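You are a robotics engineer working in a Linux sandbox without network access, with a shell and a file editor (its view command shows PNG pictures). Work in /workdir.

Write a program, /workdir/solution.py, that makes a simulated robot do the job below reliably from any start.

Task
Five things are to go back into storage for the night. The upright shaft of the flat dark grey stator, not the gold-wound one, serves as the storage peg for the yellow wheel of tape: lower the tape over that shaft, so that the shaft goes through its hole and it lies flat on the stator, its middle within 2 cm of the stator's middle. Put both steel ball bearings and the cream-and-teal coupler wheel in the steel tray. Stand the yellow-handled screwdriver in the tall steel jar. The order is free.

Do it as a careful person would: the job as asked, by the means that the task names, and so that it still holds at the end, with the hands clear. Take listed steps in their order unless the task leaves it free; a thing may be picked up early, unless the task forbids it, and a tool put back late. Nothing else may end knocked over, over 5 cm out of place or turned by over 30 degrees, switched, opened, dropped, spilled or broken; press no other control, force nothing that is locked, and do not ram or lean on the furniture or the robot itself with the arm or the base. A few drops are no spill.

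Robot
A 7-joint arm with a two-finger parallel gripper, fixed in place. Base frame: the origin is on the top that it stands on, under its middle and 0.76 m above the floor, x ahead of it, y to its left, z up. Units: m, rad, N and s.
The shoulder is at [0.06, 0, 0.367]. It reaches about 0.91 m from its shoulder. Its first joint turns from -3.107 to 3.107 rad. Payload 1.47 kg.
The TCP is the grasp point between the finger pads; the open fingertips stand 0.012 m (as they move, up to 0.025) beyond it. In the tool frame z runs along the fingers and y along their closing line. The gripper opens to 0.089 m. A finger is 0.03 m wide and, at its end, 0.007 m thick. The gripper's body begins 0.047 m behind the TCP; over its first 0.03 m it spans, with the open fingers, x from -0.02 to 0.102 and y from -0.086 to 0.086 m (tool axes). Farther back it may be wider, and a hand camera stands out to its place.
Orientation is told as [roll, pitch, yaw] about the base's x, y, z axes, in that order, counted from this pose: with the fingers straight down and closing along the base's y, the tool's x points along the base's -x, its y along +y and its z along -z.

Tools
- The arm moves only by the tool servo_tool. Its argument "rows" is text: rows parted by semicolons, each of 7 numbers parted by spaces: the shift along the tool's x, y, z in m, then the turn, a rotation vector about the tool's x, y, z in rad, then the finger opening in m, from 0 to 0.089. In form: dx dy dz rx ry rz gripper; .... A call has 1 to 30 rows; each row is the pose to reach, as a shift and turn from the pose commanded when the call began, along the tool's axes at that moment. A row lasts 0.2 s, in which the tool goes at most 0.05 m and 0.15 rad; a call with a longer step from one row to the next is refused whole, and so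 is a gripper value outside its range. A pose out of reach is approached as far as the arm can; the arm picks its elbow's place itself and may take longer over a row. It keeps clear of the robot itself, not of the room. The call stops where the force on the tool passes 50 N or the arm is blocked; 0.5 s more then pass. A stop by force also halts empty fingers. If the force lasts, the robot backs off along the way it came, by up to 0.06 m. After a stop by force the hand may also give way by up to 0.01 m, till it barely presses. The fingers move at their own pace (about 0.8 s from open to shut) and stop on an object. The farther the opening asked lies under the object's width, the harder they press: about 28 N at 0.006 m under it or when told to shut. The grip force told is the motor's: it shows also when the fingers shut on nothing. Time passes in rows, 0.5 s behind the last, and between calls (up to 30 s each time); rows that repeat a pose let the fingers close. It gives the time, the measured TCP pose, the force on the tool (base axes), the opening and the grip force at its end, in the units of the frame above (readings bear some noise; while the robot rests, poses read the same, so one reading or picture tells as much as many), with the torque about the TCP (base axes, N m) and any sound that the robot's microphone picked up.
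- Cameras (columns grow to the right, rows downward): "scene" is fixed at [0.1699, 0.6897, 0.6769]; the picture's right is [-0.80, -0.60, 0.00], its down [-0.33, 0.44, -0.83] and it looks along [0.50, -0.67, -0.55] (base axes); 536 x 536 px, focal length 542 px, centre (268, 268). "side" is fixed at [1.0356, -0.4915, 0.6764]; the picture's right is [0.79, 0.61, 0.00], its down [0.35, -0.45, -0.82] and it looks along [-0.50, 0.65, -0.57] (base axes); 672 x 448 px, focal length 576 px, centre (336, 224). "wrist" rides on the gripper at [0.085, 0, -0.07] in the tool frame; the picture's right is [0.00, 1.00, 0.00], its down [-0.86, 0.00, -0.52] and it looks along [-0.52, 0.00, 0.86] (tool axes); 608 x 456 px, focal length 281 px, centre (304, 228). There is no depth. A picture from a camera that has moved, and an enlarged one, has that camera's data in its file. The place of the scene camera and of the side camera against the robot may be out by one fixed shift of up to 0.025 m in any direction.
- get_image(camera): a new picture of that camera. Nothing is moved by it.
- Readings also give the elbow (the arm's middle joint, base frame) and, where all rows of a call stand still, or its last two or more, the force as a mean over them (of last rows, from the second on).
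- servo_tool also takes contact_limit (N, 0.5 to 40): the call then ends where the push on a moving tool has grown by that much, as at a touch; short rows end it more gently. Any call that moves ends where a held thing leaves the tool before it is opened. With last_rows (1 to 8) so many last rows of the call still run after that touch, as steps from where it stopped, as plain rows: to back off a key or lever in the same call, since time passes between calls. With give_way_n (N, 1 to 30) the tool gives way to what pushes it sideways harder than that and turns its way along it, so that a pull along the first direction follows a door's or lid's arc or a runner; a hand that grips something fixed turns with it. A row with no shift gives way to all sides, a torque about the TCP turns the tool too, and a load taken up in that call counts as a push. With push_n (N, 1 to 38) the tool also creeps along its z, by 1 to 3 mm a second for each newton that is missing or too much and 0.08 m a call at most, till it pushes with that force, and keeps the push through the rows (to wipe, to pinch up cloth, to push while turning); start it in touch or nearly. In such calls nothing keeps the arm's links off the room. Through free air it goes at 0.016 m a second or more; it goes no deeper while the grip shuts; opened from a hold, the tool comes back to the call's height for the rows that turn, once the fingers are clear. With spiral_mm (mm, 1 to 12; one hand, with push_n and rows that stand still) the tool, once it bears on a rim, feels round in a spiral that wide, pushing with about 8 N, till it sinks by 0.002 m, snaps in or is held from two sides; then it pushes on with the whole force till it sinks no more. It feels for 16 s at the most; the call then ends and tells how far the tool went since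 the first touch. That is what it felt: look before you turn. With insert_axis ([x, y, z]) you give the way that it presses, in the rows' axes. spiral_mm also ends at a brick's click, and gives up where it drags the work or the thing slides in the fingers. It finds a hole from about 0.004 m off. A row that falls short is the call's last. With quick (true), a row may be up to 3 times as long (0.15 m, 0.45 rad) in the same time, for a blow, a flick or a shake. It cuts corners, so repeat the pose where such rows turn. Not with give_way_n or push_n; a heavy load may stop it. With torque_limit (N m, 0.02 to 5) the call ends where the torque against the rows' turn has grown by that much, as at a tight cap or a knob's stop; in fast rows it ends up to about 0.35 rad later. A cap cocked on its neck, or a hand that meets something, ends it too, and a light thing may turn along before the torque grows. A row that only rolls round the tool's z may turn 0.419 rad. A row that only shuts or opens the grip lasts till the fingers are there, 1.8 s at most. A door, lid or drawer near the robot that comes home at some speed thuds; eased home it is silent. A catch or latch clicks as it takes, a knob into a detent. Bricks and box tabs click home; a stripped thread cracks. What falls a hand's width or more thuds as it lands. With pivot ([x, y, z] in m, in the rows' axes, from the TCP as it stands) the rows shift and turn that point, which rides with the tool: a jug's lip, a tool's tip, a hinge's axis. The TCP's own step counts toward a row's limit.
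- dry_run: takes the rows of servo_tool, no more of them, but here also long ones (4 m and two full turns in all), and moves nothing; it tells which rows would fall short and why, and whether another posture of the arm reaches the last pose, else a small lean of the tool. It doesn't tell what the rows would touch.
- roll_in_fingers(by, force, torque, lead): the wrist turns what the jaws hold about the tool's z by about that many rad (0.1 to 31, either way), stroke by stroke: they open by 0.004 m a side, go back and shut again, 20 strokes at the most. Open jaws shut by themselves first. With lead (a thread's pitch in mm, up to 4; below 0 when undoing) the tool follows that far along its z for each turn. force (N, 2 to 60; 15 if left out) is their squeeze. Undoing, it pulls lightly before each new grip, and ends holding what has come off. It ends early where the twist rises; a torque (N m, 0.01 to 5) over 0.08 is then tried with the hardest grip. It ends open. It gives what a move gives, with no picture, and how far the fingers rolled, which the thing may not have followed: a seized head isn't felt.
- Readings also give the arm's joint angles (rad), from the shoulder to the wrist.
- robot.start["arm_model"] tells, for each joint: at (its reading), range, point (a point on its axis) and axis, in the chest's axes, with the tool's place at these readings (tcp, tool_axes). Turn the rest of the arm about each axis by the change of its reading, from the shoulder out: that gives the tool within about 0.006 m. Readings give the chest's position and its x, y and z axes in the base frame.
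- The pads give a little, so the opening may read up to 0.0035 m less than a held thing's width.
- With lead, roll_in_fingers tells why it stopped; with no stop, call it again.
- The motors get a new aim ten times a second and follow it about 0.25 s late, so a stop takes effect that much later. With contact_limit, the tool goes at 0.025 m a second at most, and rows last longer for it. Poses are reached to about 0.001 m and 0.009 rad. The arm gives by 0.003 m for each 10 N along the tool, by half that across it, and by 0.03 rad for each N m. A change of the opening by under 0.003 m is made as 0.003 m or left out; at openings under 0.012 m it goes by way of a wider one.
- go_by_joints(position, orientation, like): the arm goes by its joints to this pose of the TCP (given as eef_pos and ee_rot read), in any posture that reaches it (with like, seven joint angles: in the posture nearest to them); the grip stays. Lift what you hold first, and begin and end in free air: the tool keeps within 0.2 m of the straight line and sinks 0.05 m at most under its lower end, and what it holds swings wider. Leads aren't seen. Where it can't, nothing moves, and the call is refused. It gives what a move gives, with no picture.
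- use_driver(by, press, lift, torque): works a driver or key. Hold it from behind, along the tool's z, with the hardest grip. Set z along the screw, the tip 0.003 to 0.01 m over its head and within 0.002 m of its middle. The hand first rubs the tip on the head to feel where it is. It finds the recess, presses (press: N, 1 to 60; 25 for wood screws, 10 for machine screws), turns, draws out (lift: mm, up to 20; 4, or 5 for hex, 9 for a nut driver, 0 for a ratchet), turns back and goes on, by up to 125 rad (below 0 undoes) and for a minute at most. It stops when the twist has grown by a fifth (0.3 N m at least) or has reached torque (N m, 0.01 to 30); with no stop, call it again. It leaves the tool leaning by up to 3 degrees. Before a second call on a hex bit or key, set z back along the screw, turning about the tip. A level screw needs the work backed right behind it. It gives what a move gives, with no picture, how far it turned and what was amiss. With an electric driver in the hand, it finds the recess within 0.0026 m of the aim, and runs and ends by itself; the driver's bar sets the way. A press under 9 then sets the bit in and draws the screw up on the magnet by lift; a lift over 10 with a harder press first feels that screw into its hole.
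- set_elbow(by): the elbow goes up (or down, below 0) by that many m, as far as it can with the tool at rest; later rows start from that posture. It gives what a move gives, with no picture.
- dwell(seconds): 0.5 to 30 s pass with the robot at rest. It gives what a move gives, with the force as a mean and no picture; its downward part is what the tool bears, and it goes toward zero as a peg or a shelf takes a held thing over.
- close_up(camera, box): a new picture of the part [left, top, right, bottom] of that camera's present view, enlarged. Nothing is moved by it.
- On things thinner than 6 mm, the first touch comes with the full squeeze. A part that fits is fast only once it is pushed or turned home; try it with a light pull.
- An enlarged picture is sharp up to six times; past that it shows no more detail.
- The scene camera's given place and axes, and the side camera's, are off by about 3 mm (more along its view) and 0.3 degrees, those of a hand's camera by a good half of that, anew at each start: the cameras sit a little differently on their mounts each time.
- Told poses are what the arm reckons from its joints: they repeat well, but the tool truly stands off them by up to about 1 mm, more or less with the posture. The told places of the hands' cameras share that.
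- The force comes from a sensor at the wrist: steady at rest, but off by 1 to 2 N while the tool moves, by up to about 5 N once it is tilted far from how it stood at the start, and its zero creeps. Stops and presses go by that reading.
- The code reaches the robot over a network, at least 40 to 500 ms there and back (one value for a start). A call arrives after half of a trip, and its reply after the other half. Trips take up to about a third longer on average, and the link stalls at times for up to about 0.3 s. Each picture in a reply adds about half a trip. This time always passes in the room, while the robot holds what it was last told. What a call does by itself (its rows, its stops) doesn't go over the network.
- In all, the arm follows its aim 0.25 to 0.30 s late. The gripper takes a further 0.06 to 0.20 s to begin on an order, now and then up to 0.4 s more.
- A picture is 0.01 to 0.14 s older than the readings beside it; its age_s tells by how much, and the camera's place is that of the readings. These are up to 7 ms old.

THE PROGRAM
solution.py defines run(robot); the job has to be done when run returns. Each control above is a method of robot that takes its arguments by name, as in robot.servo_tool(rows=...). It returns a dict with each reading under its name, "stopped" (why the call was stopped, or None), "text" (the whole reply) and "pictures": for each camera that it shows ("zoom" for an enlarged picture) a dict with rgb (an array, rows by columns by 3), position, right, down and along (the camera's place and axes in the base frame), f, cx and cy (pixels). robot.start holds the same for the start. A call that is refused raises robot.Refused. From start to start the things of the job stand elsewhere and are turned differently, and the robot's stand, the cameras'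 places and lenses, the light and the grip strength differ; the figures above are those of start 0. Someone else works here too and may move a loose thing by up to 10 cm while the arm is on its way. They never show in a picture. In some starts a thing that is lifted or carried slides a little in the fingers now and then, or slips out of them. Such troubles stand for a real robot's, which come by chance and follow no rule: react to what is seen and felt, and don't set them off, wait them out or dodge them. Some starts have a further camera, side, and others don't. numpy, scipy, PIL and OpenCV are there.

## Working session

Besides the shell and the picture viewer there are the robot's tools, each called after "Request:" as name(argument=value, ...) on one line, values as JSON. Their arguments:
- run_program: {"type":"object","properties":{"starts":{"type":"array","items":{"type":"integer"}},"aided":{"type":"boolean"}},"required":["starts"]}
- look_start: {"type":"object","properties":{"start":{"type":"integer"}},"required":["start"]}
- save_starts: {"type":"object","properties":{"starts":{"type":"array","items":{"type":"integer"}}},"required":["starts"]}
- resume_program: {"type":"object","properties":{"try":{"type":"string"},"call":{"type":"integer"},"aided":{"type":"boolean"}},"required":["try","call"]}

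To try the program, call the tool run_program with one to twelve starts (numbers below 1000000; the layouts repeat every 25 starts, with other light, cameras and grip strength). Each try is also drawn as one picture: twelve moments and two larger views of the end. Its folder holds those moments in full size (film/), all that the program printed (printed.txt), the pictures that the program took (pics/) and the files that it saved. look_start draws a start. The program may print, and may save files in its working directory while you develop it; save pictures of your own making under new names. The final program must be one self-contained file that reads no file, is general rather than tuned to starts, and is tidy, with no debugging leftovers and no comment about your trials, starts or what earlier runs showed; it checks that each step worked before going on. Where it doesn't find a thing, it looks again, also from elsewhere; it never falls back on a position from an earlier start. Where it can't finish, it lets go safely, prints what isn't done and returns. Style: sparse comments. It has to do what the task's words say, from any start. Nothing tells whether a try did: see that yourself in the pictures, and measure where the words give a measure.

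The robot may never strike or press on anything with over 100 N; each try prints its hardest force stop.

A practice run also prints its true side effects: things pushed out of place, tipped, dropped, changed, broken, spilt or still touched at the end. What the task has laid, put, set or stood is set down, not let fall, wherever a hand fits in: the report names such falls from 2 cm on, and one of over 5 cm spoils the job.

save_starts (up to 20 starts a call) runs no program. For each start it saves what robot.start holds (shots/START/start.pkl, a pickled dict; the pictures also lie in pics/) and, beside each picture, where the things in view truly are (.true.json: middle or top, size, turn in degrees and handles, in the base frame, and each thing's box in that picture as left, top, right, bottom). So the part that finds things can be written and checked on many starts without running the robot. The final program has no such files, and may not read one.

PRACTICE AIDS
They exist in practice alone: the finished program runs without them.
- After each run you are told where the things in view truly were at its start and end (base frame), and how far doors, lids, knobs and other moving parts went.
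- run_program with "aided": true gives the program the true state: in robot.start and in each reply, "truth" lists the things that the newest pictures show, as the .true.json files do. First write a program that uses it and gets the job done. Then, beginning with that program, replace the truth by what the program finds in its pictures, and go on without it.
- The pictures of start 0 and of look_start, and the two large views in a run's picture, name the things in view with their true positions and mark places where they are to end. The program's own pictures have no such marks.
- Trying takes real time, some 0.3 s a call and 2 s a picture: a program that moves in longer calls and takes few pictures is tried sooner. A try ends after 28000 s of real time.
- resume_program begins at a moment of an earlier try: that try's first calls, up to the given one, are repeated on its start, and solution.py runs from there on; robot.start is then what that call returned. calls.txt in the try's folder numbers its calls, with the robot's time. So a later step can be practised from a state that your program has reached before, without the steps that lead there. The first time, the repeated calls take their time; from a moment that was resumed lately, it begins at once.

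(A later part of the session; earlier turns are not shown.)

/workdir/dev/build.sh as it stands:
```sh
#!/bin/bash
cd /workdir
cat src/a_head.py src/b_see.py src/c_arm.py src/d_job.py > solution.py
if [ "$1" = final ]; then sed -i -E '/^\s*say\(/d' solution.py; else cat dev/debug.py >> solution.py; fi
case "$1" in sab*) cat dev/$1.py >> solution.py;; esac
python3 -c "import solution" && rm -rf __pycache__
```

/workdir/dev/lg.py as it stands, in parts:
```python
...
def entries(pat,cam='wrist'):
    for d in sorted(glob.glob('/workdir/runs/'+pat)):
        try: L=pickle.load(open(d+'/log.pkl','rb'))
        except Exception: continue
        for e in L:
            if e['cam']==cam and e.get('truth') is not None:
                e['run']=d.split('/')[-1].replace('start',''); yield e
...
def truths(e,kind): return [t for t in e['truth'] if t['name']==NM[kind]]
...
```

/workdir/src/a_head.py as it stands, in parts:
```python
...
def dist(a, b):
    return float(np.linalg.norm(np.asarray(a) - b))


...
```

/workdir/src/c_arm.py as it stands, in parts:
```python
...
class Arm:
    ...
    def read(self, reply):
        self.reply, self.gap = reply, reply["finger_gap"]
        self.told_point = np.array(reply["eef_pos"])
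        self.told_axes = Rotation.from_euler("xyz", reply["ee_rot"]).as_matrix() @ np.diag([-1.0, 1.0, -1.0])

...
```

Request:
run_program(starts=[52,53,54,55,56,57,58,59,60,61,62,63], aided=true)

```text
start 52: the program ran to its end; ended at 247 s after 117 calls; force stops 0; side effects: none; picture: runs/021_start52/film.png
truly, at the start (base frame, m): insulating tape roll middle [0.726, 0.201, 0.009], turned -160.0 degrees; half-stripped stator middle [0.598, 0.187, 0.013], turned 93.0 degrees; ball bearing middle [0.371, 0.154, 0.005], turned -41.0 degrees; steel parts tray middle [0.839, -0.028, 0.018], turned 108.0 degrees; ball bearing middle [0.466, 0.129, 0.005], turned -78.0 degrees; mixer coupler middle [0.624, 0.043, 0.013], turned -172.0 degrees; yellow screwdriver middle [0.433, 0.036, 0.008], turned 70.0 degrees; steel mixer jar middle [0.84, 0.148, 0.062], turned 0.0 degrees; blue pipe stand middle [0.785, 0.338, 0.048], turned 0.0 degrees; 130 mm rewound stator middle [0.384, 0.58, 0.338], turned 0.0 degrees; 130 mm burnt stator middle [0.384, 0.58, 0.312], turned 46.0 degrees; 130 mm old stator middle [0.383, 0.581, 0.287], turned 10.0 degrees; 130 mm old stator middle [0.383, 0.58, 0.262], turned -133.0 degrees; 110 mm eight-pole stator middle [0.248, 0.563, 0.289], turned 0.0 degrees; split pin packet middle [0.5, 0.574, 0.278], turned 20.0 degrees; 110 mm old stator middle [0.248, 0.562, 0.262], turned 29.0 degrees
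truly, at the end (base frame, m): insulating tape roll middle [0.599, 0.187, 0.034], turned -159.0 degrees; half-stripped stator middle [0.598, 0.187, 0.013], turned 93.0 degrees; ball bearing middle [0.781, -0.018, 0.009], turned -41.0 degrees; steel parts tray middle [0.839, -0.028, 0.018], turned 108.0 degrees; ball bearing middle [0.833, -0.053, 0.009], turned -139.0 degrees; mixer coupler middle [0.878, -0.001, 0.017], turned -158.0 degrees; yellow screwdriver middle [0.826, 0.107, 0.112], turned 115.0 degrees; steel mixer jar middle [0.84, 0.148, 0.062], turned 0.0 degrees; blue pipe stand middle [0.785, 0.338, 0.048], turned 0.0 degrees; stator shaft middle [0.598, 0.187, 0.046], slid to -0.0 (shut 0.0, open 0.01); test probe middle [0.466, 0.168, 0.003], turned 90.0 degrees; test probe middle [0.473, 0.188, 0.003], turned 90.0 degrees; test lead middle [0.41, 0.288, 0.028]; test lead middle [0.419, 0.298, 0.03]; slot paper offcut middle [0.341, 0.268, 0.0], its own corners [[0.33, 0.248, 0.0], [0.362, 0.276, 0.0], [0.351, 0.288, 0.0], [0.32, 0.26, 0.0]], 100% lying open; sound bar power key middle [0.323, 0.341, 0.05], slid to -0.0 (shut 0.0, open 0.002)
truly, parts that move: sound bar power key slides from 0 (shut) to 2 (open) mm: -0 at the start, -0 to -0 on the way, -0 at the end; stator shaft slides from 0 (shut) to 10 (open) mm: 0 at the start, 0 to 0 on the way, -0 at the end; blue motor shaft turns from 0 (shut) to 360 (open) degrees: -0 at the start, -0 to -0 on the way, -0 at the end
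Setback with a ball bearing: stopped in row 7: the held thing left the tool; the commanded pose is now the measured one.

start 53: the program ran to its end; ended at 343 s after 169 calls; force stops 0; side effects: none; picture: runs/021_start53/film.png
truly, at the start (base frame, m): insulating tape roll middle [0.624, 0.155, 0.009], turned -84.0 degrees; half-stripped stator middle [0.49, 0.284, 0.013], turned 8.0 degrees; ball bearing middle [0.622, 0.234, 0.005], turned -167.0 degrees; steel parts tray middle [0.72, -0.01, 0.018], turned 90.0 degrees; ball bearing middle [0.498, 0.173, 0.005], turned 172.0 degrees; mixer coupler middle [0.561, 0.052, 0.013], turned 49.0 degrees; yellow screwdriver middle [0.333, 0.036, 0.008], turned 70.0 degrees; steel mixer jar middle [0.863, 0.151, 0.061], turned -160.0 degrees; blue pipe stand middle [0.685, 0.338, 0.048], turned 0.0 degrees
truly, at the end (base frame, m): insulating tape roll middle [0.492, 0.283, 0.034], turned -61.0 degrees; half-stripped stator middle [0.49, 0.284, 0.013], turned 8.0 degrees; ball bearing middle [0.666, -0.01, 0.009], turned -174.0 degrees; steel parts tray middle [0.72, -0.01, 0.018], turned 90.0 degrees; ball bearing middle [0.732, -0.036, 0.009], turned 174.0 degrees; mixer coupler middle [0.764, 0.02, 0.017], turned 1.0 degrees; yellow screwdriver middle [0.854, 0.112, 0.113], turned 164.0 degrees; steel mixer jar middle [0.863, 0.151, 0.061], turned -160.0 degrees; blue pipe stand middle [0.685, 0.338, 0.048], turned 0.0 degrees; 128 mm rewound stator middle [0.685, 0.344, 0.131], turned 0.0 degrees; rotor shell middle [0.685, 0.344, 0.12], turned 0.0 degrees; blue motor shaft middle [0.549, 0.415, 0.077], turned to -0.0 degrees (shut 0.0, open 360.0); stator shaft middle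 [0.49, 0.284, 0.046], slid to 0.0 (shut 0.0, open 0.01); 124 mm rewound stator middle [0.415, 0.576, 0.263], turned 0.0 degrees; brown motor shaft middle [0.666, 0.535, 0.08], turned to -0.0 degrees (shut 0.0, open 360.0); marker cap middle [0.598, 0.291, 0.006], turned -45.0 degrees
truly, parts that move: stator shaft slides from 0 (shut) to 10 (open) mm: 0 at the start, 0 to 0 on the way, 0 at the end; blue motor shaft turns from 0 (shut) to 360 (open) degrees: -0 at the start, -0 to -0 on the way, -0 at the end; brown motor shaft turns from 0 (shut) to 360 (open) degrees: -0 at the start, -0 to -0 on the way, -0 at the end
Setback with a ball bearing: stopped in row 2: the held thing left the tool; the commanded pose is now the measured one.
Setback with a ball bearing: it is not in the fingers.
Setback with the screwdriver: stopped in row 6: the held thing left the tool; the commanded pose is now the measured one.

start 54: the program ran to its end; ended at 282 s after 130 calls; force stops 0; side effects: none; picture: runs/021_start54/film.png
truly, at the start (base frame, m): insulating tape roll middle [0.643, 0.187, 0.009], turned -1.0 degrees; half-stripped stator middle [0.49, 0.284, 0.013], turned 8.0 degrees; ball bearing middle [0.606, 0.062, 0.005], turned 65.0 degrees; steel parts tray middle [0.781, -0.011, 0.018], turned 89.0 degrees; ball bearing middle [0.402, 0.129, 0.005], turned 40.0 degrees; mixer coupler middle [0.585, -0.064, 0.013], turned -6.0 degrees; yellow screwdriver middle [0.333, 0.036, 0.008], turned 70.0 degrees; steel mixer jar middle [0.868, 0.17, 0.061], turned -127.0 degrees; blue pipe stand middle [0.726, 0.356, 0.048], turned -82.0 degrees; stator shaft middle [0.49, 0.284, 0.046], slid to 0.0 (shut 0.0, open 0.01); test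 probe middle [0.366, 0.168, 0.003], turned 90.0 degrees; test probe middle [0.373, 0.188, 0.003], turned 90.0 degrees; test lead middle [0.31, 0.288, 0.028]; test lead middle [0.319, 0.298, 0.03]; marker cap middle [0.598, 0.291, 0.006], turned -45.0 degrees
truly, at the end (base frame, m): insulating tape roll middle [0.492, 0.286, 0.034], turned 3.0 degrees; half-stripped stator middle [0.49, 0.284, 0.013], turned 8.0 degrees; ball bearing middle [0.728, 0.016, 0.009], turned 60.0 degrees; steel parts tray middle [0.781, -0.011, 0.018], turned 89.0 degrees; ball bearing middle [0.754, -0.034, 0.009], turned 33.0 degrees; mixer coupler middle [0.817, 0.008, 0.017], turned -5.0 degrees; yellow screwdriver middle [0.855, 0.13, 0.115], turned 79.0 degrees; steel mixer jar middle [0.868, 0.17, 0.061], turned -127.0 degrees; blue pipe stand middle [0.726, 0.356, 0.048], turned -82.0 degrees; 128 mm rewound stator middle [0.732, 0.357, 0.131], turned -82.0 degrees; rotor shell middle [0.732, 0.357, 0.12], turned -82.0 degrees; blue motor shaft middle [0.549, 0.415, 0.077], turned to -0.0 degrees (shut 0.0, open 360.0); 124 mm rewound stator middle [0.415, 0.576, 0.263], turned 0.0 degrees; stator shaft middle [0.49, 0.284, 0.046], slid to 0.0 (shut 0.0, open 0.01); brown motor shaft middle [0.666, 0.535, 0.08], turned to -0.0 degrees (shut 0.0, open 360.0); split pin packet middle [0.4, 0.574, 0.278], turned 20.0 degrees
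truly, parts that move: stator shaft slides from 0 (shut) to 10 (open) mm: 0 at the start, 0 to 0 on the way, 0 at the end; blue motor shaft turns from 0 (shut) to 360 (open) degrees: -0 at the start, -0 to -0 on the way, -0 at the end; brown motor shaft turns from 0 (shut) to 360 (open) degrees: -0 at the start, -0 to -0 on the way, -0 at the end
Setback with the coupler: it is not in the fingers.

start 55: the program ran to its end; ended at 277 s after 133 calls; force stops 0; side effects: none; picture: runs/021_start55/film.png
truly, at the start (base frame, m): insulating tape roll middle [0.521, 0.116, 0.009], turned -66.0 degrees; half-stripped stator middle [0.49, 0.284, 0.013], turned 8.0 degrees; ball bearing middle [0.642, 0.231, 0.005], turned 87.0 degrees; steel parts tray middle [0.72, -0.01, 0.018], turned 90.0 degrees; ball bearing middle [0.455, 0.145, 0.005], turned -8.0 degrees; mixer coupler middle [0.488, -0.081, 0.013], turned -47.0 degrees; yellow screwdriver middle [0.333, 0.036, 0.008], turned 70.0 degrees; steel mixer jar middle [0.845, 0.175, 0.061], turned -82.0 degrees; blue pipe stand middle [0.685, 0.338, 0.048], turned 0.0 degrees; 130 mm rewound stator middle [0.284, 0.58, 0.338], turned 0.0 degrees; 130 mm burnt stator middle [0.284, 0.58, 0.312], turned 46.0 degrees; split pin packet middle [0.4, 0.574, 0.278], turned 20.0 degrees; 130 mm old stator middle [0.283, 0.581, 0.287], turned 10.0 degrees; 124 mm rewound stator middle [0.415, 0.576, 0.263], turned 0.0 degrees; 130 mm old stator middle [0.283, 0.58, 0.262], turned -133.0 degrees; test bulb middle [0.41, 0.464, 0.1], turned 12.0 degrees
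truly, at the end (base frame, m): insulating tape roll middle [0.492, 0.284, 0.034], turned -35.0 degrees; half-stripped stator middle [0.49, 0.284, 0.013], turned 8.0 degrees; ball bearing middle [0.665, 0.004, 0.009], turned 89.0 degrees; steel parts tray middle [0.72, -0.01, 0.018], turned 90.0 degrees; ball bearing middle [0.718, -0.035, 0.009], turned 4.0 degrees; mixer coupler middle [0.764, 0.01, 0.017], turned -73.0 degrees; yellow screwdriver middle [0.842, 0.135, 0.113], turned 107.0 degrees; steel mixer jar middle [0.845, 0.175, 0.061], turned -82.0 degrees; blue pipe stand middle [0.685, 0.338, 0.048], turned 0.0 degrees; 128 mm rewound stator middle [0.685, 0.344, 0.131], turned 0.0 degrees; rotor shell middle [0.685, 0.344, 0.12], turned 0.0 degrees; blue motor shaft middle [0.549, 0.415, 0.077], turned to -0.0 degrees (shut 0.0, open 360.0); stator shaft middle [0.49, 0.284, 0.046], slid to 0.0 (shut 0.0, open 0.01); 124 mm rewound stator middle [0.415, 0.576, 0.263], turned 0.0 degrees; brown motor shaft middle [0.666, 0.535, 0.08], turned to -0.0 degrees (shut 0.0, open 360.0); split pin packet middle [0.4, 0.574, 0.278], turned 20.0 degrees
truly, parts that move: stator shaft slides from 0 (shut) to 10 (open) mm: 0 at the start, 0 to 0 on the way, 0 at the end; blue motor shaft turns from 0 (shut) to 360 (open) degrees: -0 at the start, -0 to -0 on the way, -0 at the end; brown motor shaft turns from 0 (shut) to 360 (open) degrees: -0 at the start, -0 to -0 on the way, -0 at the end
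Setback with a ball bearing: it is not in the fingers.

start 56: the program ran to its end; ended at 244 s after 110 calls; force stops 0; side effects: none; picture: runs/021_start56/film.png
truly, at the start (base frame, m): insulating tape roll middle [0.619, 0.151, 0.009], turned -9.0 degrees; half-stripped stator middle [0.54, 0.284, 0.013], turned 8.0 degrees; ball bearing middle [0.493, -0.071, 0.005], turned 132.0 degrees; steel parts tray middle [0.77, -0.01, 0.018], turned 90.0 degrees; ball bearing middle [0.591, -0.009, 0.005], turned -102.0 degrees; mixer coupler middle [0.563, 0.057, 0.013], turned 4.0 degrees; yellow screwdriver middle [0.383, 0.036, 0.008], turned 70.0 degrees; steel mixer jar middle [0.89, 0.18, 0.061], turned 12.0 degrees; blue pipe stand middle [0.735, 0.338, 0.048], turned 0.0 degrees; test probe middle [0.416, 0.168, 0.003], turned 90.0 degrees; test probe middle [0.423, 0.188, 0.003], turned 90.0 degrees; stator shaft middle [0.54, 0.284, 0.046], slid to 0.0 (shut 0.0, open 0.01)
truly, at the end (base frame, m): insulating tape roll middle [0.541, 0.285, 0.034], turned 11.0 degrees; half-stripped stator middle [0.54, 0.284, 0.013], turned 8.0 degrees; ball bearing middle [0.758, -0.032, 0.009], turned 133.0 degrees; steel parts tray middle [0.77, -0.01, 0.018], turned 90.0 degrees; ball bearing middle [0.718, 0.016, 0.009], turned -106.0 degrees; mixer coupler middle [0.815, 0.012, 0.017], turned -22.0 degrees; yellow screwdriver middle [0.883, 0.14, 0.112], turned 106.0 degrees; steel mixer jar middle [0.89, 0.18, 0.061], turned 12.0 degrees; blue pipe stand middle [0.735, 0.338, 0.048], turned 0.0 degrees; 128 mm rewound stator middle [0.735, 0.344, 0.131], turned 0.0 degrees; rotor shell middle [0.735, 0.344, 0.12], turned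 0.0 degrees; blue motor shaft middle [0.599, 0.415, 0.077], turned to -0.0 degrees (shut 0.0, open 360.0); 124 mm rewound stator middle [0.465, 0.576, 0.263], turned 0.0 degrees; stator shaft middle [0.54, 0.284, 0.046], slid to 0.0 (shut 0.0, open 0.01); split pin packet middle [0.45, 0.574, 0.278], turned 20.0 degrees; 124 mm burnt stator middle [0.464, 0.576, 0.237], turned -17.0 degrees
truly, parts that move: stator shaft slides from 0 (shut) to 10 (open) mm: 0 at the start, 0 to 0 on the way, 0 at the end; blue motor shaft turns from 0 (shut) to 360 (open) degrees: -0 at the start, -0 to -0 on the way, -0 at the end

start 57: the program ran to its end; ended at 206 s after 102 calls; force stops 0; side effects: none; picture: runs/021_start57/film.png
truly, at the start (base frame, m): insulating tape roll middle [0.732, 0.211, 0.009], turned 163.0 degrees; half-stripped stator middle [0.591, 0.252, 0.013], turned 84.0 degrees; ball bearing middle [0.362, 0.213, 0.005], turned 148.0 degrees; steel parts tray middle [0.825, -0.041, 0.018], turned -94.0 degrees; ball bearing middle [0.633, -0.042, 0.005], turned 67.0 degrees; mixer coupler middle [0.727, 0.122, 0.013], turned -62.0 degrees; yellow screwdriver middle [0.433, 0.036, 0.008], turned 70.0 degrees; steel mixer jar middle [0.924, 0.165, 0.061], turned 66.0 degrees; blue pipe stand middle [0.86, 0.342, 0.049], turned 89.0 degrees; test probe middle [0.466, 0.168, 0.003], turned 90.0 degrees; test probe middle [0.473, 0.188, 0.003], turned 90.0 degrees; test lead middle [0.41, 0.288, 0.028]; test lead middle [0.419, 0.298, 0.03]; stator shaft middle [0.591, 0.252, 0.046], slid to 0.0 (shut 0.0, open 0.01); charging cable middle [0.244, 0.256, 0.029]; sound bar power key middle [0.323, 0.341, 0.05], slid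 to -0.0 (shut 0.0, open 0.002)
truly, at the end (base frame, m): insulating tape roll middle [0.591, 0.253, 0.034], turned 164.0 degrees; half-stripped stator middle [0.591, 0.252, 0.013], turned 84.0 degrees; ball bearing middle [0.811, -0.013, 0.009], turned 126.0 degrees; steel parts tray middle [0.825, -0.041, 0.018], turned -94.0 degrees; ball bearing middle [0.757, -0.045, 0.009], turned 67.0 degrees; mixer coupler middle [0.856, -0.06, 0.017], turned -89.0 degrees; yellow screwdriver middle [0.92, 0.125, 0.113], turned 70.0 degrees; steel mixer jar middle [0.924, 0.165, 0.061], turned 66.0 degrees; blue pipe stand middle [0.86, 0.342, 0.049], turned 89.0 degrees; 128 mm rewound stator middle [0.854, 0.343, 0.132], turned 89.0 degrees; rotor shell middle [0.854, 0.343, 0.121], turned 89.0 degrees; corrugated card pad middle [0.856, 0.246, 0.001], turned 0.0 degrees; stator shaft middle [0.591, 0.252, 0.046], slid to 0.0 (shut 0.0, open 0.01); marker cap middle [0.698, 0.291, 0.006], turned -45.0 degrees; blue motor shaft middle [0.649, 0.415, 0.077], turned to -0.0 degrees (shut 0.0, open 360.0); ceiling fan motor middle [0.642, 0.431, 0.028], turned 0.0 degrees
truly, parts that move: stator shaft slides from 0 (shut) to 10 (open) mm: 0 at the start, 0 to 0 on the way, 0 at the end; sound bar power key slides from 0 (shut) to 2 (open) mm: -0 at the start, -0 to -0 on the way, -0 at the end; blue motor shaft turns from 0 (shut) to 360 (open) degrees: -0 at the start, -0 to -0 on the way, -0 at the end

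start 58: the program ran to its end; ended at 234 s after 123 calls; force stops 0; side effects: none; picture: runs/021_start58/film.png
truly, at the start (base frame, m): insulating tape roll middle [0.609, -0.292, 0.009], turned -46.0 degrees; half-stripped stator middle [0.547, -0.145, 0.013], turned -37.0 degrees; ball bearing middle [0.353, -0.353, 0.005], turned -107.0 degrees; steel parts tray middle [0.468, -0.51, 0.018], turned 136.0 degrees; ball bearing middle [0.33, -0.447, 0.005], turned 3.0 degrees; mixer coupler middle [0.483, -0.268, 0.013], turned 47.0 degrees; yellow screwdriver middle [0.261, -0.21, 0.008], turned 25.0 degrees; steel mixer jar middle [0.588, -0.657, 0.061], turned -149.0 degrees; blue pipe stand middle [0.723, -0.245, 0.048], turned -45.0 degrees; 130 mm rewound stator middle [0.611, 0.21, 0.338], turned -45.0 degrees; 130 mm burnt stator middle [0.611, 0.21, 0.312], turned 1.0 degrees; test lead middle [0.423, -0.016, 0.028]; test lead middle [0.436, -0.015, 0.03]; 130 mm old stator middle [0.611, 0.21, 0.287], turned -35.0 degrees; stator shaft middle [0.547, -0.145, 0.046], slid to 0.0 (shut 0.0, open 0.01); 124 mm rewound stator middle [0.701, 0.114, 0.263], turned -45.0 degrees
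truly, at the end (base frame, m): insulating tape roll middle [0.547, -0.145, 0.034], turned -46.0 degrees; half-stripped stator middle [0.547, -0.145, 0.013], turned -37.0 degrees; ball bearing middle [0.46, -0.481, 0.009], turned -106.0 degrees; steel parts tray middle [0.468, -0.51, 0.018], turned 136.0 degrees; ball bearing middle [0.44, -0.555, 0.009], turned 3.0 degrees; mixer coupler middle [0.524, -0.494, 0.017], turned 38.0 degrees; yellow screwdriver middle [0.55, -0.669, 0.113], turned 27.0 degrees; steel mixer jar middle [0.588, -0.657, 0.061], turned -149.0 degrees; blue pipe stand middle [0.723, -0.245, 0.048], turned -45.0 degrees
truly, parts that move: stator shaft slides from 0 (shut) to 10 (open) mm: 0 at the start, 0 to 0 on the way, 0 at the end; blue motor shaft turns from 0 (shut) to 360 (open) degrees: -0 at the start, -0 to -0 on the way, -0 at the end
Setback with a ball bearing: it is not in the fingers.

start 59: the program ran to its end; ended at 276 s after 150 calls; force stops 0; side effects: none; picture: runs/021_start59/film.png
truly, at the start (base frame, m): insulating tape roll middle [0.737, 0.161, 0.009], turned -102.0 degrees; half-stripped stator middle [0.59, 0.284, 0.013], turned 8.0 degrees; ball bearing middle [0.63, 0.013, 0.005], turned -24.0 degrees; steel parts tray middle [0.82, -0.01, 0.018], turned 90.0 degrees; ball bearing middle [0.33, 0.182, 0.005], turned -102.0 degrees; mixer coupler middle [0.636, -0.064, 0.013], turned 61.0 degrees; yellow screwdriver middle [0.433, 0.036, 0.008], turned 70.0 degrees; steel mixer jar middle [0.84, 0.148, 0.062], turned 0.0 degrees; blue pipe stand middle [0.785, 0.338, 0.048], turned 0.0 degrees; test probe middle [0.466, 0.168, 0.003], turned 90.0 degrees; test lead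 middle [0.41, 0.288, 0.028]; test lead middle [0.419, 0.298, 0.03]; test probe middle [0.473, 0.188, 0.003], turned 90.0 degrees; charging cable middle [0.244, 0.256, 0.029]; sound bar power key middle [0.323, 0.341, 0.05], slid to -0.0 (shut 0.0, open 0.002); charging cable plug middle [0.187, 0.269, 0.055], turned -17.0 degrees
truly, at the end (base frame, m): insulating tape roll middle [0.587, 0.283, 0.034], turned -105.0 degrees; half-stripped stator middle [0.59, 0.284, 0.013], turned 8.0 degrees; ball bearing middle [0.754, -0.005, 0.009], turned -36.0 degrees; steel parts tray middle [0.82, -0.01, 0.018], turned 90.0 degrees; ball bearing middle [0.806, 0.017, 0.009], turned -133.0 degrees; mixer coupler middle [0.864, -0.027, 0.017], turned 66.0 degrees; yellow screwdriver middle [0.826, 0.107, 0.112], turned 124.0 degrees; steel mixer jar middle [0.84, 0.148, 0.062], turned 0.0 degrees; blue pipe stand middle [0.785, 0.338, 0.048], turned 0.0 degrees; test probe middle [0.466, 0.168, 0.003], turned 90.0 degrees; test probe middle [0.473, 0.188, 0.003], turned 90.0 degrees; stator shaft middle [0.59, 0.284, 0.046], slid to 0.0 (shut 0.0, open 0.01); test lead middle [0.41, 0.288, 0.028]; test lead middle [0.419, 0.298, 0.03]; slot paper offcut middle [0.341, 0.268, 0.0], its own corners [[0.33, 0.248, 0.0], [0.362, 0.276, 0.0], [0.351, 0.288, 0.0], [0.32, 0.26, 0.0]], 100% lying open; sound bar power key middle [0.323, 0.341, 0.05], slid to -0.0 (shut 0.0, open 0.002)
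truly, parts that move: sound bar power key slides from 0 (shut) to 2 (open) mm: -0 at the start, -0 to -0 on the way, -0 at the end; stator shaft slides from 0 (shut) to 10 (open) mm: 0 at the start, 0 to 0 on the way, 0 at the end; blue motor shaft turns from 0 (shut) to 360 (open) degrees: -0 at the start, -0 to -0 on the way, -0 at the end
Setback with a ball bearing: it is not in the fingers.
Setback with the screwdriver: stopped in row 9: the held thing left the tool; the commanded pose is now the measured one.

start 60: the program ran to its end; ended at 248 s after 108 calls; force stops 0; side effects: none; picture: runs/021_start60/film.png
truly, at the start (base frame, m): insulating tape roll middle [0.628, 0.173, 0.009], turned 106.0 degrees; half-stripped stator middle [0.49, 0.284, 0.013], turned 8.0 degrees; ball bearing middle [0.408, -0.062, 0.005], turned 38.0 degrees; steel parts tray middle [0.839, 0.004, 0.018], turned -91.0 degrees; ball bearing middle [0.363, 0.127, 0.005], turned -125.0 degrees; mixer coupler middle [0.518, -0.014, 0.013], turned -158.0 degrees; yellow screwdriver middle [0.333, 0.036, 0.008], turned 70.0 degrees; steel mixer jar middle [0.869, 0.174, 0.061], turned 53.0 degrees; blue pipe stand middle [0.685, 0.338, 0.048], turned 0.0 degrees
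truly, at the end (base frame, m): insulating tape roll middle [0.49, 0.285, 0.034], turned 128.0 degrees; half-stripped stator middle [0.49, 0.284, 0.013], turned 8.0 degrees; ball bearing middle [0.785, 0.021, 0.009], turned 39.0 degrees; steel parts tray middle [0.839, 0.004, 0.018], turned -91.0 degrees; ball bearing middle [0.834, -0.017, 0.009], turned -166.0 degrees; mixer coupler middle [0.879, 0.029, 0.017], turned -155.0 degrees; yellow screwdriver middle [0.862, 0.133, 0.114], turned 85.0 degrees; steel mixer jar middle [0.869, 0.174, 0.061], turned 53.0 degrees; blue pipe stand middle [0.685, 0.338, 0.048], turned 0.0 degrees; stator shaft middle [0.49, 0.284, 0.046], slid to -0.0 (shut 0.0, open 0.01); test probe middle [0.366, 0.168, 0.003], turned 90.0 degrees; test probe middle [0.373, 0.188, 0.003], turned 90.0 degrees; 128 mm rewound stator middle [0.685, 0.344, 0.131], turned 0.0 degrees; rotor shell middle [0.685, 0.344, 0.12], turned 0.0 degrees; test lead middle [0.319, 0.298, 0.03]; test lead middle [0.31, 0.288, 0.028]
truly, parts that move: stator shaft slides from 0 (shut) to 10 (open) mm: 0 at the start, 0 to 0 on the way, -0 at the end; blue motor shaft turns from 0 (shut) to 360 (open) degrees: -0 at the start, -0 to -0 on the way, -0 at the end

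start 61: the program ran to its end; ended at 252 s after 114 calls; force stops 0; side effects: none; picture: runs/021_start61/film.png
truly, at the start (base frame, m): insulating tape roll middle [0.671, 0.127, 0.009], turned 94.0 degrees; half-stripped stator middle [0.59, 0.284, 0.013], turned 8.0 degrees; ball bearing middle [0.37, 0.133, 0.005], turned -174.0 degrees; steel parts tray middle [0.82, -0.01, 0.018], turned 90.0 degrees; ball bearing middle [0.538, -0.083, 0.005], turned -125.0 degrees; mixer coupler middle [0.649, 0.045, 0.013], turned 104.0 degrees; yellow screwdriver middle [0.433, 0.036, 0.008], turned 70.0 degrees; steel mixer jar middle [0.804, 0.138, 0.061], turned 1.0 degrees; blue pipe stand middle [0.785, 0.338, 0.048], turned 0.0 degrees
truly, at the end (base frame, m): insulating tape roll middle [0.591, 0.285, 0.034], turned 93.0 degrees; half-stripped stator middle [0.59, 0.284, 0.013], turned 8.0 degrees; ball bearing middle [0.754, 0.016, 0.009], turned -177.0 degrees; steel parts tray middle [0.82, -0.01, 0.018], turned 90.0 degrees; ball bearing middle [0.77, -0.045, 0.009], turned -123.0 degrees; mixer coupler middle [0.833, 0.003, 0.017], turned 85.0 degrees; yellow screwdriver middle [0.802, 0.098, 0.113], turned 55.0 degrees; steel mixer jar middle [0.804, 0.138, 0.061], turned 1.0 degrees; blue pipe stand middle [0.785, 0.338, 0.048], turned 0.0 degrees; 128 mm rewound stator middle [0.785, 0.344, 0.131], turned 0.0 degrees; rotor shell middle [0.785, 0.344, 0.12], turned 0.0 degrees; blue motor shaft middle [0.649, 0.415, 0.077], turned to -0.0 degrees (shut 0.0, open 360.0); stator shaft middle [0.59, 0.284, 0.046], slid to 0.0 (shut 0.0, open 0.01); 124 mm rewound stator middle [0.515, 0.576, 0.263], turned 0.0 degrees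; split pin packet middle [0.5, 0.574, 0.278], turned 20.0 degrees; test bulb middle [0.51, 0.464, 0.1], turned 12.0 degrees
truly, parts that move: stator shaft slides from 0 (shut) to 10 (open) mm: 0 at the start, 0 to 0 on the way, 0 at the end; sound bar power key slides from 0 (shut) to 2 (open) mm: -0 at the start, -0 to -0 on the way, -0 at the end; blue motor shaft turns from 0 (shut) to 360 (open) degrees: -0 at the start, -0 to -0 on the way, -0 at the end

start 62: the program ran to its end; ended at 254 s after 120 calls; force stops 0; side effects: none; picture: runs/021_start62/film.png
truly, at the start (base frame, m): insulating tape roll middle [0.261, -0.423, 0.009], turned -134.0 degrees; half-stripped stator middle [0.477, -0.145, 0.013], turned -37.0 degrees; ball bearing middle [0.487, -0.324, 0.005], turned 47.0 degrees; steel parts tray middle [0.412, -0.514, 0.018], turned -120.0 degrees; ball bearing middle [0.272, -0.044, 0.005], turned -148.0 degrees; mixer coupler middle [0.192, -0.378, 0.013], turned -49.0 degrees; yellow screwdriver middle [0.191, -0.21, 0.008], turned 25.0 degrees; steel mixer jar middle [0.683, -0.491, 0.061], turned -55.0 degrees; blue pipe stand middle [0.653, -0.245, 0.048], turned -45.0 degrees; stator shaft middle [0.477, -0.145, 0.046], slid to 0.0 (shut 0.0, open 0.01); 128 mm rewound stator middle [0.657, -0.241, 0.131], turned -45.0 degrees; rotor shell middle [0.657, -0.241, 0.12], turned -45.0 degrees; blue motor shaft middle [0.611, -0.094, 0.077], turned to -0.0 degrees (shut 0.0, open 360.0); test probe middle [0.326, -0.131, 0.003], turned 45.0 degrees; test probe middle [0.307, -0.14, 0.003], turned 45.0 degrees; marker cap middle [0.558, -0.217, 0.006], turned -90.0 degrees
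truly, at the end (base frame, m): insulating tape roll middle [0.475, -0.145, 0.034], turned -130.0 degrees; half-stripped stator middle [0.477, -0.145, 0.013], turned -37.0 degrees; ball bearing middle [0.38, -0.466, 0.009], turned 45.0 degrees; steel parts tray middle [0.412, -0.514, 0.018], turned -120.0 degrees; ball bearing middle [0.391, -0.528, 0.009], turned -149.0 degrees; mixer coupler middle [0.462, -0.518, 0.017], turned -53.0 degrees; yellow screwdriver middle [0.643, -0.505, 0.113], turned 21.0 degrees; steel mixer jar middle [0.683, -0.491, 0.061], turned -55.0 degrees; blue pipe stand middle [0.653, -0.245, 0.048], turned -45.0 degrees; stator shaft middle [0.477, -0.145, 0.046], slid to 0.0 (shut 0.0, open 0.01); test bulb middle [0.547, 0.039, 0.1], turned -33.0 degrees; 128 mm rewound stator middle [0.657, -0.241, 0.131], turned -45.0 degrees; blue motor shaft middle [0.611, -0.094, 0.077], turned to -0.0 degrees (shut 0.0, open 360.0); rotor shell middle [0.657, -0.241, 0.12], turned -45.0 degrees; split pin packet middle [0.618, 0.123, 0.278], turned -25.0 degrees; 124 mm rewound stator middle [0.63, 0.114, 0.263], turned -45.0 degrees
truly, parts that move: stator shaft slides from 0 (shut) to 10 (open) mm: 0 at the start, 0 to 0 on the way, 0 at the end; blue motor shaft turns from 0 (shut) to 360 (open) degrees: -0 at the start, -0 to -0 on the way, -0 at the end; sound bar power key slides from 0 (shut) to 2 (open) mm: -0 at the start, -0 to -0 on the way, -0 at the end; brown motor shaft turns from 0 (shut) to 360 (open) degrees: -0 at the start, -0 to -0 on the way, -0 at the end

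start 63: the program ran to its end; ended at 236 s after 114 calls; force stops 0; side effects: none; picture: runs/021_start63/film.png
truly, at the start (base frame, m): insulating tape roll middle [0.714, 0.192, 0.009], turned 164.0 degrees; half-stripped stator middle [0.59, 0.284, 0.013], turned 8.0 degrees; ball bearing middle [0.608, 0.169, 0.005], turned 79.0 degrees; steel parts tray middle [0.836, -0.025, 0.018], turned 72.0 degrees; ball bearing middle [0.664, 0.107, 0.005], turned -113.0 degrees; mixer coupler middle [0.606, -0.08, 0.013], turned -149.0 degrees; yellow screwdriver middle [0.433, 0.036, 0.008], turned 70.0 degrees; steel mixer jar middle [0.848, 0.154, 0.062], turned -95.0 degrees; blue pipe stand middle [0.894, 0.359, 0.049], turned 2.0 degrees; test probe middle [0.466, 0.168, 0.003], turned 90.0 degrees; test probe middle [0.473, 0.188, 0.003], turned 90.0 degrees; stator shaft middle [0.59, 0.284, 0.046], slid to 0.0 (shut 0.0, open 0.01); test lead middle [0.41, 0.288, 0.028]
truly, at the end (base frame, m): insulating tape roll middle [0.591, 0.284, 0.034], turned 165.0 degrees; half-stripped stator middle [0.59, 0.284, 0.013], turned 8.0 degrees; ball bearing middle [0.789, 0.014, 0.009], turned 39.0 degrees; steel parts tray middle [0.836, -0.025, 0.018], turned 72.0 degrees; ball bearing middle [0.763, -0.029, 0.009], turned -125.0 degrees; mixer coupler middle [0.842, -0.037, 0.017], turned -143.0 degrees; yellow screwdriver middle [0.835, 0.114, 0.113], turned 119.0 degrees; steel mixer jar middle [0.847, 0.154, 0.062], turned -95.0 degrees; blue pipe stand middle [0.894, 0.359, 0.049], turned 2.0 degrees; blue motor shaft middle [0.649, 0.415, 0.077], turned to -0.0 degrees (shut 0.0, open 360.0); stator shaft middle [0.59,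 0.284, 0.046], slid to 0.0 (shut 0.0, open 0.01); 124 mm rewound stator middle [0.515, 0.576, 0.263], turned 0.0 degrees; split pin packet middle [0.5, 0.574, 0.278], turned 20.0 degrees; test bulb middle [0.51, 0.464, 0.1], turned 12.0 degrees; 124 mm burnt stator middle [0.514, 0.576, 0.237], turned -17.0 degrees; 124 mm old stator middle [0.513, 0.573, 0.212], turned -167.0 degrees
truly, parts that move: stator shaft slides from 0 (shut) to 10 (open) mm: 0 at the start, 0 to 0 on the way, 0 at the end; sound bar power key slides from 0 (shut) to 2 (open) mm: -0 at the start, -0 to -0 on the way, -0 at the end; blue motor shaft turns from 0 (shut) to 360 (open) degrees: -0 at the start, -0 to -0 on the way, -0 at the end
```

```bash
cd /workdir; for s in 52 53 54 55 58 59; do echo == $s; grep -B7 TROUBLE runs/021_start$s/log.txt | grep -v get_image | sed -E 's/ q \[.*ez [0-9.]+//' | cut -c1-190; done
```

```text
== 52
 #30 servo t 82.7000 [0.4659 0.1294 0.0276] F [-0.1000 0.1000 0.6000] gap 0.0317 28N 
load [0.0, 0.0, 0.0267] [0.0, 0.0, -1.0] True
 #32 servo t 84.5000 [0.4657 0.1296 0.0729] F [-0.3000 0.2000 -0.8000] gap 0.0317 28N 
spot [0.8267, -0.0521, 0.0342, -0.0679, 0.3, 0.0]
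 #33 servo t 87.2000 [0.5989 0.0629 0.0740] F [-0.3000 0.0000 -0.2000] gap 0.0189 0N stopped in row 7: the held thing left the tool; the commanded pose is now the measured one
TROUBLE bearing stopped in row 7: the held thing left the tool; the commanded pose is now the measured one True
== 53
 #12 servo t 43.8000 [0.5001 0.1742 0.0697] F [0.0000 -0.1000 0.2000] gap 0.0518 0N 
 #13 servo t 47.1000 [0.4996 0.1736 0.0263] F [-0.2000 0.1000 0.0000] gap 0.0518 0N 
 #14 servo t 48.4000 [0.4998 0.1736 0.0265] F [0.0000 -0.2000 0.3000] gap 0.0307 28N 
load [0.0, 0.0, 0.0267] [0.0, 0.0, -1.0] True
 #16 servo t 50.0000 [0.4996 0.1739 0.0726] F [-0.2000 0.1000 -0.1000] gap 0.0198 0N stopped in row 2: the held thing left the tool; the commanded pose is now the measured one
TROUBLE bearing stopped in row 2: the held thing left the tool; the commanded pose is now the measured one True
--
see bearing(0.6240,0.2335 a0.00 s0.99 b0.000) [bearing(0.6203,0.2352 a0.00 s0.99 b0.000)]
grasp [0.6175, 0.2305, 0.0296, -2.1025, -0.24, 0.0] 0.0515
 #28 servo t 73.1000 [0.6172 0.2302 0.0727] F [-0.5000 -0.7000 0.7000] gap 0.0518 0N 
 #29 servo t 76.4000 [0.6179 0.2305 0.0300] F [-0.4000 -0.6000 0.7000] gap 0.0518 0N 
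 #30 servo t 77.9000 [0.6178 0.2304 0.0298] F [-0.4000 -0.7000 0.7000] gap 0.0189 0N 
TROUBLE bearing it is not in the fingers True
--
 #122 servo t 249.9000 [0.4250 0.0026 0.0739] F [0.2000 0.4000 0.0000] gap 0.0416 0N 
 #123 servo t 253.3000 [0.4250 0.0030 0.0307] F [0.1000 0.5000 0.0000] gap 0.0416 0N 
 #124 servo t 254.8000 [0.4244 0.0026 0.0307] F [0.3000 0.5000 -0.1000] gap 0.0230 28N 
load [-0.2045, 0.0, 0.1164] [0.9071, -0.0, -0.4208] True
 #126 servo t 257.2000 [0.4251 0.0023 0.1357] F [0.2000 0.4000 -0.1000] gap 0.0093 0N stopped in row 6: the held thing left the tool; the commanded pose is now the measured one heard: thud
TROUBLE driver stopped in row 6: the held thing left the tool; the commanded pose is now the measured one True
== 54
see coupler(0.5850,-0.0667 a0.00 s0.99 b0.000) [coupler(0.5840,-0.0643 a0.00 s0.99 b0.000)]
grasp [0.5829, -0.0637, 0.0337, -0.4887, 0.12, 0.0] 0.0690
 #48 servo t 114.5000 [0.5828 -0.0641 0.0761] F [0.0000 -0.3000 -0.2000] gap 0.0687 0N 
 #49 servo t 118.0000 [0.5828 -0.0640 0.0337] F [0.0000 -0.4000 -0.2000] gap 0.0687 0N 
 #50 servo t 119.5000 [0.5826 -0.0640 0.0336] F [-0.2000 -0.4000 -0.2000] gap 0.0368 0N 
TROUBLE coupler it is not in the fingers True
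== 55
see bearing(0.4528,0.1449 a0.00 s0.99 b0.000) [bearing(0.4551,0.1442 a0.00 s0.99 b0.000)]
grasp [0.4551, 0.1442, 0.0267, 0.15, 0.0, 0.0] 0.0515
 #12 servo t 44.2000 [0.4551 0.1447 0.0691] F [-0.5000 -0.4000 -0.3000] gap 0.0519 0N 
 #13 servo t 47.6000 [0.4553 0.1439 0.0264] F [0.0000 0.0000 0.3000] gap 0.0519 0N 
 #14 servo t 49.2000 [0.4553 0.1440 0.0265] F [0.0000 -0.1000 0.2000] gap 0.0200 0N 
TROUBLE bearing it is not in the fingers True
== 58
see bearing(0.3295,-0.4437 a0.00 s0.99 b0.000) [bearing(0.3298,-0.4444 a0.00 s0.99 b0.000)]
grasp [0.3298, -0.4444, 0.0267, -1.0252, 0.0, 0.0] 0.0515
 #30 servo t 70.4000 [0.3299 -0.4447 0.0695] F [0.5000 -0.2000 0.1000] gap 0.0520 0N 
 #31 servo t 73.6000 [0.3302 -0.4445 0.0269] F [0.1000 -0.2000 0.3000] gap 0.0520 0N 
 #32 servo t 74.8000 [0.3293 -0.4446 0.0268] F [0.2000 -0.1000 0.2000] gap 0.0200 0N 
TROUBLE bearing it is not in the fingers True
== 59
see bearing(0.6303,0.0154 a0.00 s0.99 b0.000) [bearing(0.6335,0.0149 a0.00 s0.99 b0.000)]
grasp [0.6335, 0.0149, 0.0267, -0.774, 0.0, 0.0] 0.0515
 #12 servo t 42.4000 [0.6335 0.0155 0.0691] F [-0.2000 0.0000 0.1000] gap 0.0519 0N 
 #13 servo t 45.6000 [0.6336 0.0146 0.0267] F [-0.3000 0.5000 0.1000] gap 0.0519 0N 
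 #14 servo t 47.0000 [0.6336 0.0146 0.0266] F [-0.2000 0.3000 0.1000] gap 0.0200 0N 
TROUBLE bearing it is not in the fingers True
--
load [-0.2045, 0.0, 0.1164] [0.9071, 0.0, -0.4208] True
 #109 servo t 207.8000 [0.5272 0.0056 0.1358] F [0.0000 0.2000 -1.3000] gap 0.0228 28N 
swivel 0.0000 [-0.2045, 0.0, 0.1164] [0.9071, 0.0, -0.4208]
 #111 servo t 210.2000 [0.6075 0.0667 0.2754] F [0.1000 0.3000 0.0000] gap 0.0099 0N stopped in row 9: the held thing left the tool; the commanded pose is now the measured one heard: thud
TROUBLE driver stopped in row 9: the held thing left the tool; the commanded pose is now the measured one True
```

```bash
cd /workdir/dev; cat > t15.py <<'EOF'
from t11 import *
for d in sorted(glob.glob('/workdir/runs/01[346]_*')+glob.glob('/workdir/runs/02[1-9]_*')):
    run=d.split('/')[-1]; es={e['n']:e for e in entries(run)}; lines=open(d+'/log.txt').read().split('\n'); n=0
    for i,l in enumerate(lines):
        w=l.split()
        if len(w)>1 and w[1]=='get_image': n=int(w[0][1:])
        if l.startswith('grasp'):
            see=[x for x in lines[:i] if x.startswith('see')][-1]; kind=see.split()[1].split('(')[0]
            p=np.array(eval(l[6:l.index(']')+1])); T=truths(es[n],kind)
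            if not T: continue
            t=min(T,key=lambda t:dist(t['centre'][:2],p[:2])); others=[x['centre'] for x in T if x is not t]
            nxt=[m for m in sorted(es) if m>n][:3]
            U=[u for m in nxt for u in truths(es[m],kind) if u['centre'] not in others]
            outcome=next(x for x in lines[i:] if x.startswith(('load','TROUBLE')))
            if U:
                u=min(U[:2],key=lambda u:dist(u['centre'],np.array(t['centre'])))
                mv=dist(u['centre'][:2],np.array(t['centre'][:2]))
                if outcome.startswith('TROUBLE') or 0.005<mv and u['centre'][2]<0.03: print(run,kind,'moved %.3f'%mv,'yaw',t['yaw'],u['yaw'],outcome[:70])
EOF
python3 t15.py
```

```text
013_start12 bearing moved 0.090 yaw 47.0 48.0 TROUBLE bearing it is not in the fingers True
013_start17 bearing moved 0.071 yaw 121.0 122.0 TROUBLE bearing it is not in the fingers True
016_start41 coupler moved 0.073 yaw 100.0 105.0 TROUBLE coupler it is not in the fingers True
016_start43 bearing moved 0.056 yaw -169.0 -171.0 TROUBLE bearing it is not in the fingers True
016_start44 tape moved 0.090 yaw 91.0 93.0 TROUBLE tape it is not in the fingers True
021_start53 bearing moved 0.079 yaw -167.0 -156.0 TROUBLE bearing it is not in the fingers True
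021_start54 coupler moved 0.084 yaw -6.0 -9.0 TROUBLE coupler it is not in the fingers True
021_start55 bearing moved 0.088 yaw -8.0 -5.0 TROUBLE bearing it is not in the fingers True
021_start58 bearing moved 0.083 yaw 3.0 -1.0 TROUBLE bearing it is not in the fingers True
021_start59 bearing moved 0.052 yaw -24.0 -30.0 TROUBLE bearing it is not in the fingers True
021_start59 driver moved 0.005 yaw 70.0 69.0 load [-0.2045, 0.0, 0.1164] [0.9071, 0.0, -0.4208] True
```

```bash
cd /workdir; mkdir -p dev/src_021; cp src/* dev/src_021/; dev/build.sh final; wc solution.py; grep -n "say\b\|open(\|pickle\|truth" solution.py; awk 'length>120{print FILENAME": "FNR": "length}' solution.py; python3 -m pyflakes solution.py 2>&1 | head; python3 - <<'EOF'
import ast,collections
src=open('/workdir/solution.py').read(); t=ast.parse(src)
loads=collections.Counter()
for n in ast.walk(t):
    if isinstance(n,ast.Name) and isinstance(n.ctx,ast.Load): loads[n.id]+=1
    if isinstance(n,ast.Attribute) and isinstance(n.ctx,ast.Load): loads[n.attr]+=1
for n in ast.walk(t):
    if isinstance(n,(ast.FunctionDef,ast.ClassDef)) and not loads[n.name]: print('unused def',n.name)
    if isinstance(n,ast.Attribute) and isinstance(n.ctx,ast.Store) and not loads[n.attr]: print('unused attr',n.attr)
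    if isinstance(n,ast.FunctionDef):
        l={x.id for x in ast.walk(n) if isinstance(x,ast.Name) and isinstance(x.ctx,ast.Load)}
        s={x.id for x in ast.walk(n) if isinstance(x,ast.Name) and isinstance(x.ctx,ast.Store)}|{a.arg for a in n.args.args}
        if s-l-{'_','self'}: print(n.name,s-l)
for n in t.body:
    if isinstance(n,ast.Assign):
        for x in ast.walk(n):
            if isinstance(x,ast.Name) and isinstance(x.ctx,ast.Store) and not loads[x.id]: print('unused const',x.id)
    if isinstance(n,(ast.Import,ast.ImportFrom)):
        for a in n.names:
            if not loads[a.asname or a.name]: print('unused import',a.name)
EOF
```

```text
 1228  7002 60144 solution.py
solution.py: 345: 124
solution.py: 409: 121
solution.py: 587: 121
solution.py: 754: 122
solution.py: 862: 121
solution.py: 903: 124
solution.py: 947: 122
solution.py: 1098: 124
solution.py: 1138: 125
python3.13: No module named pyflakes
unused def run
unused def __init__
unused def __init__
unused def __init__
unused def __init__
```

View /workdir/runs/021_start59/film.png

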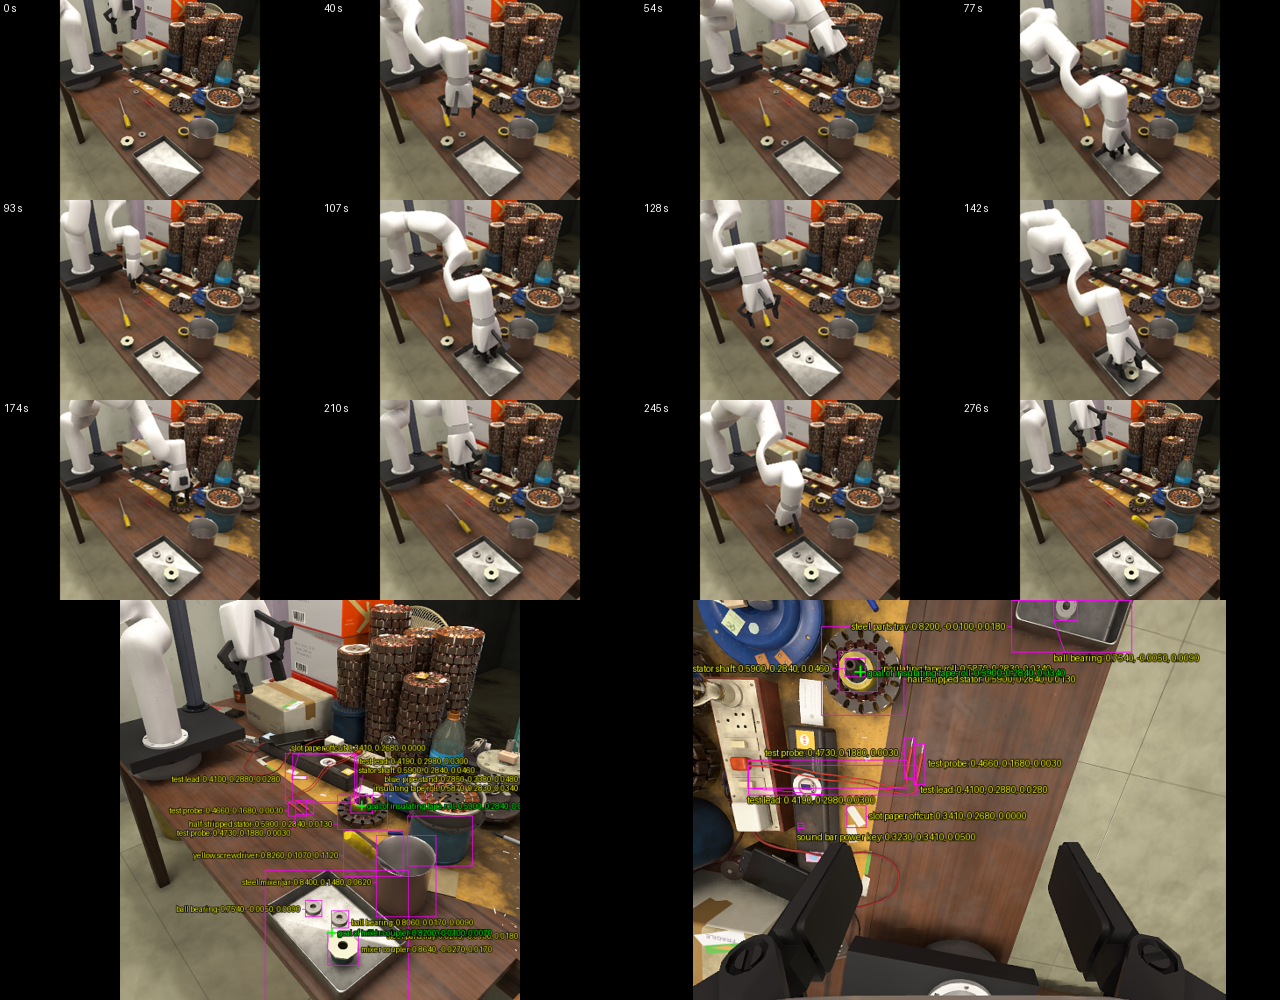

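```bash
cd /workdir/dev; python3 - <<'EOF'
from lg import *
for s in (52,56,59):
    es=list(entries('021_start%d'%s)); T=[t for e in es for t in truths(e,'driver')]; print(T[0],'\n',T[-1]); print([t for e in es for t in truths(e,'jar')][-1])
EOF
grep -l -i goal ../start0/pics/*.json ../shots/*/pics/*.json 2>/dev/null | head -3
```

```text
{'name': 'yellow screwdriver', 'centre': [0.433, 0.036, 0.008], 'size': [0.023, 0.02, 0.269], 'yaw': 70.0, 'tilt': 92, 'foot_top_z': [-0.007, 0.023]} 
 {'name': 'yellow screwdriver', 'centre': [0.826, 0.107, 0.112], 'size': [0.023, 0.02, 0.269], 'yaw': 115.0, 'tilt': 140, 'foot_top_z': [-0.001, 0.225]}
{'name': 'steel mixer jar', 'centre': [0.84, 0.148, 0.062], 'size': [0.11, 0.105, 0.122], 'yaw': 0.0, 'tilt': 2, 'foot_top_z': [-0.001, 0.125]}
{'name': 'yellow screwdriver', 'centre': [0.383, 0.036, 0.008], 'size': [0.023, 0.02, 0.269], 'yaw': 70.0, 'tilt': 92, 'foot_top_z': [-0.007, 0.023]} 
 {'name': 'yellow screwdriver', 'centre': [0.883, 0.14, 0.112], 'size': [0.023, 0.02, 0.269], 'yaw': 106.0, 'tilt': 142, 'foot_top_z': [-0.003, 0.227]}
{'name': 'steel mixer jar', 'centre': [0.89, 0.18, 0.061], 'size': [0.11, 0.105, 0.122], 'yaw': 12.0, 'tilt': 0, 'foot_top_z': [0.0, 0.122]}
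{'name': 'yellow screwdriver', 'centre': [0.433, 0.036, 0.008], 'size': [0.023, 0.02, 0.269], 'yaw': 70.0, 'tilt': 92, 'foot_top_z': [-0.007, 0.023]} 
 {'name': 'yellow screwdriver', 'centre': [0.826, 0.107, 0.112], 'size': [0.023, 0.02, 0.269], 'yaw': 124.0, 'tilt': 141, 'foot_top_z': [-0.001, 0.226]}
{'name': 'steel mixer jar', 'centre': [0.84, 0.148, 0.062], 'size': [0.11, 0.105, 0.122], 'yaw': 0.0, 'tilt': 2, 'foot_top_z': [-0.001, 0.125]}
```

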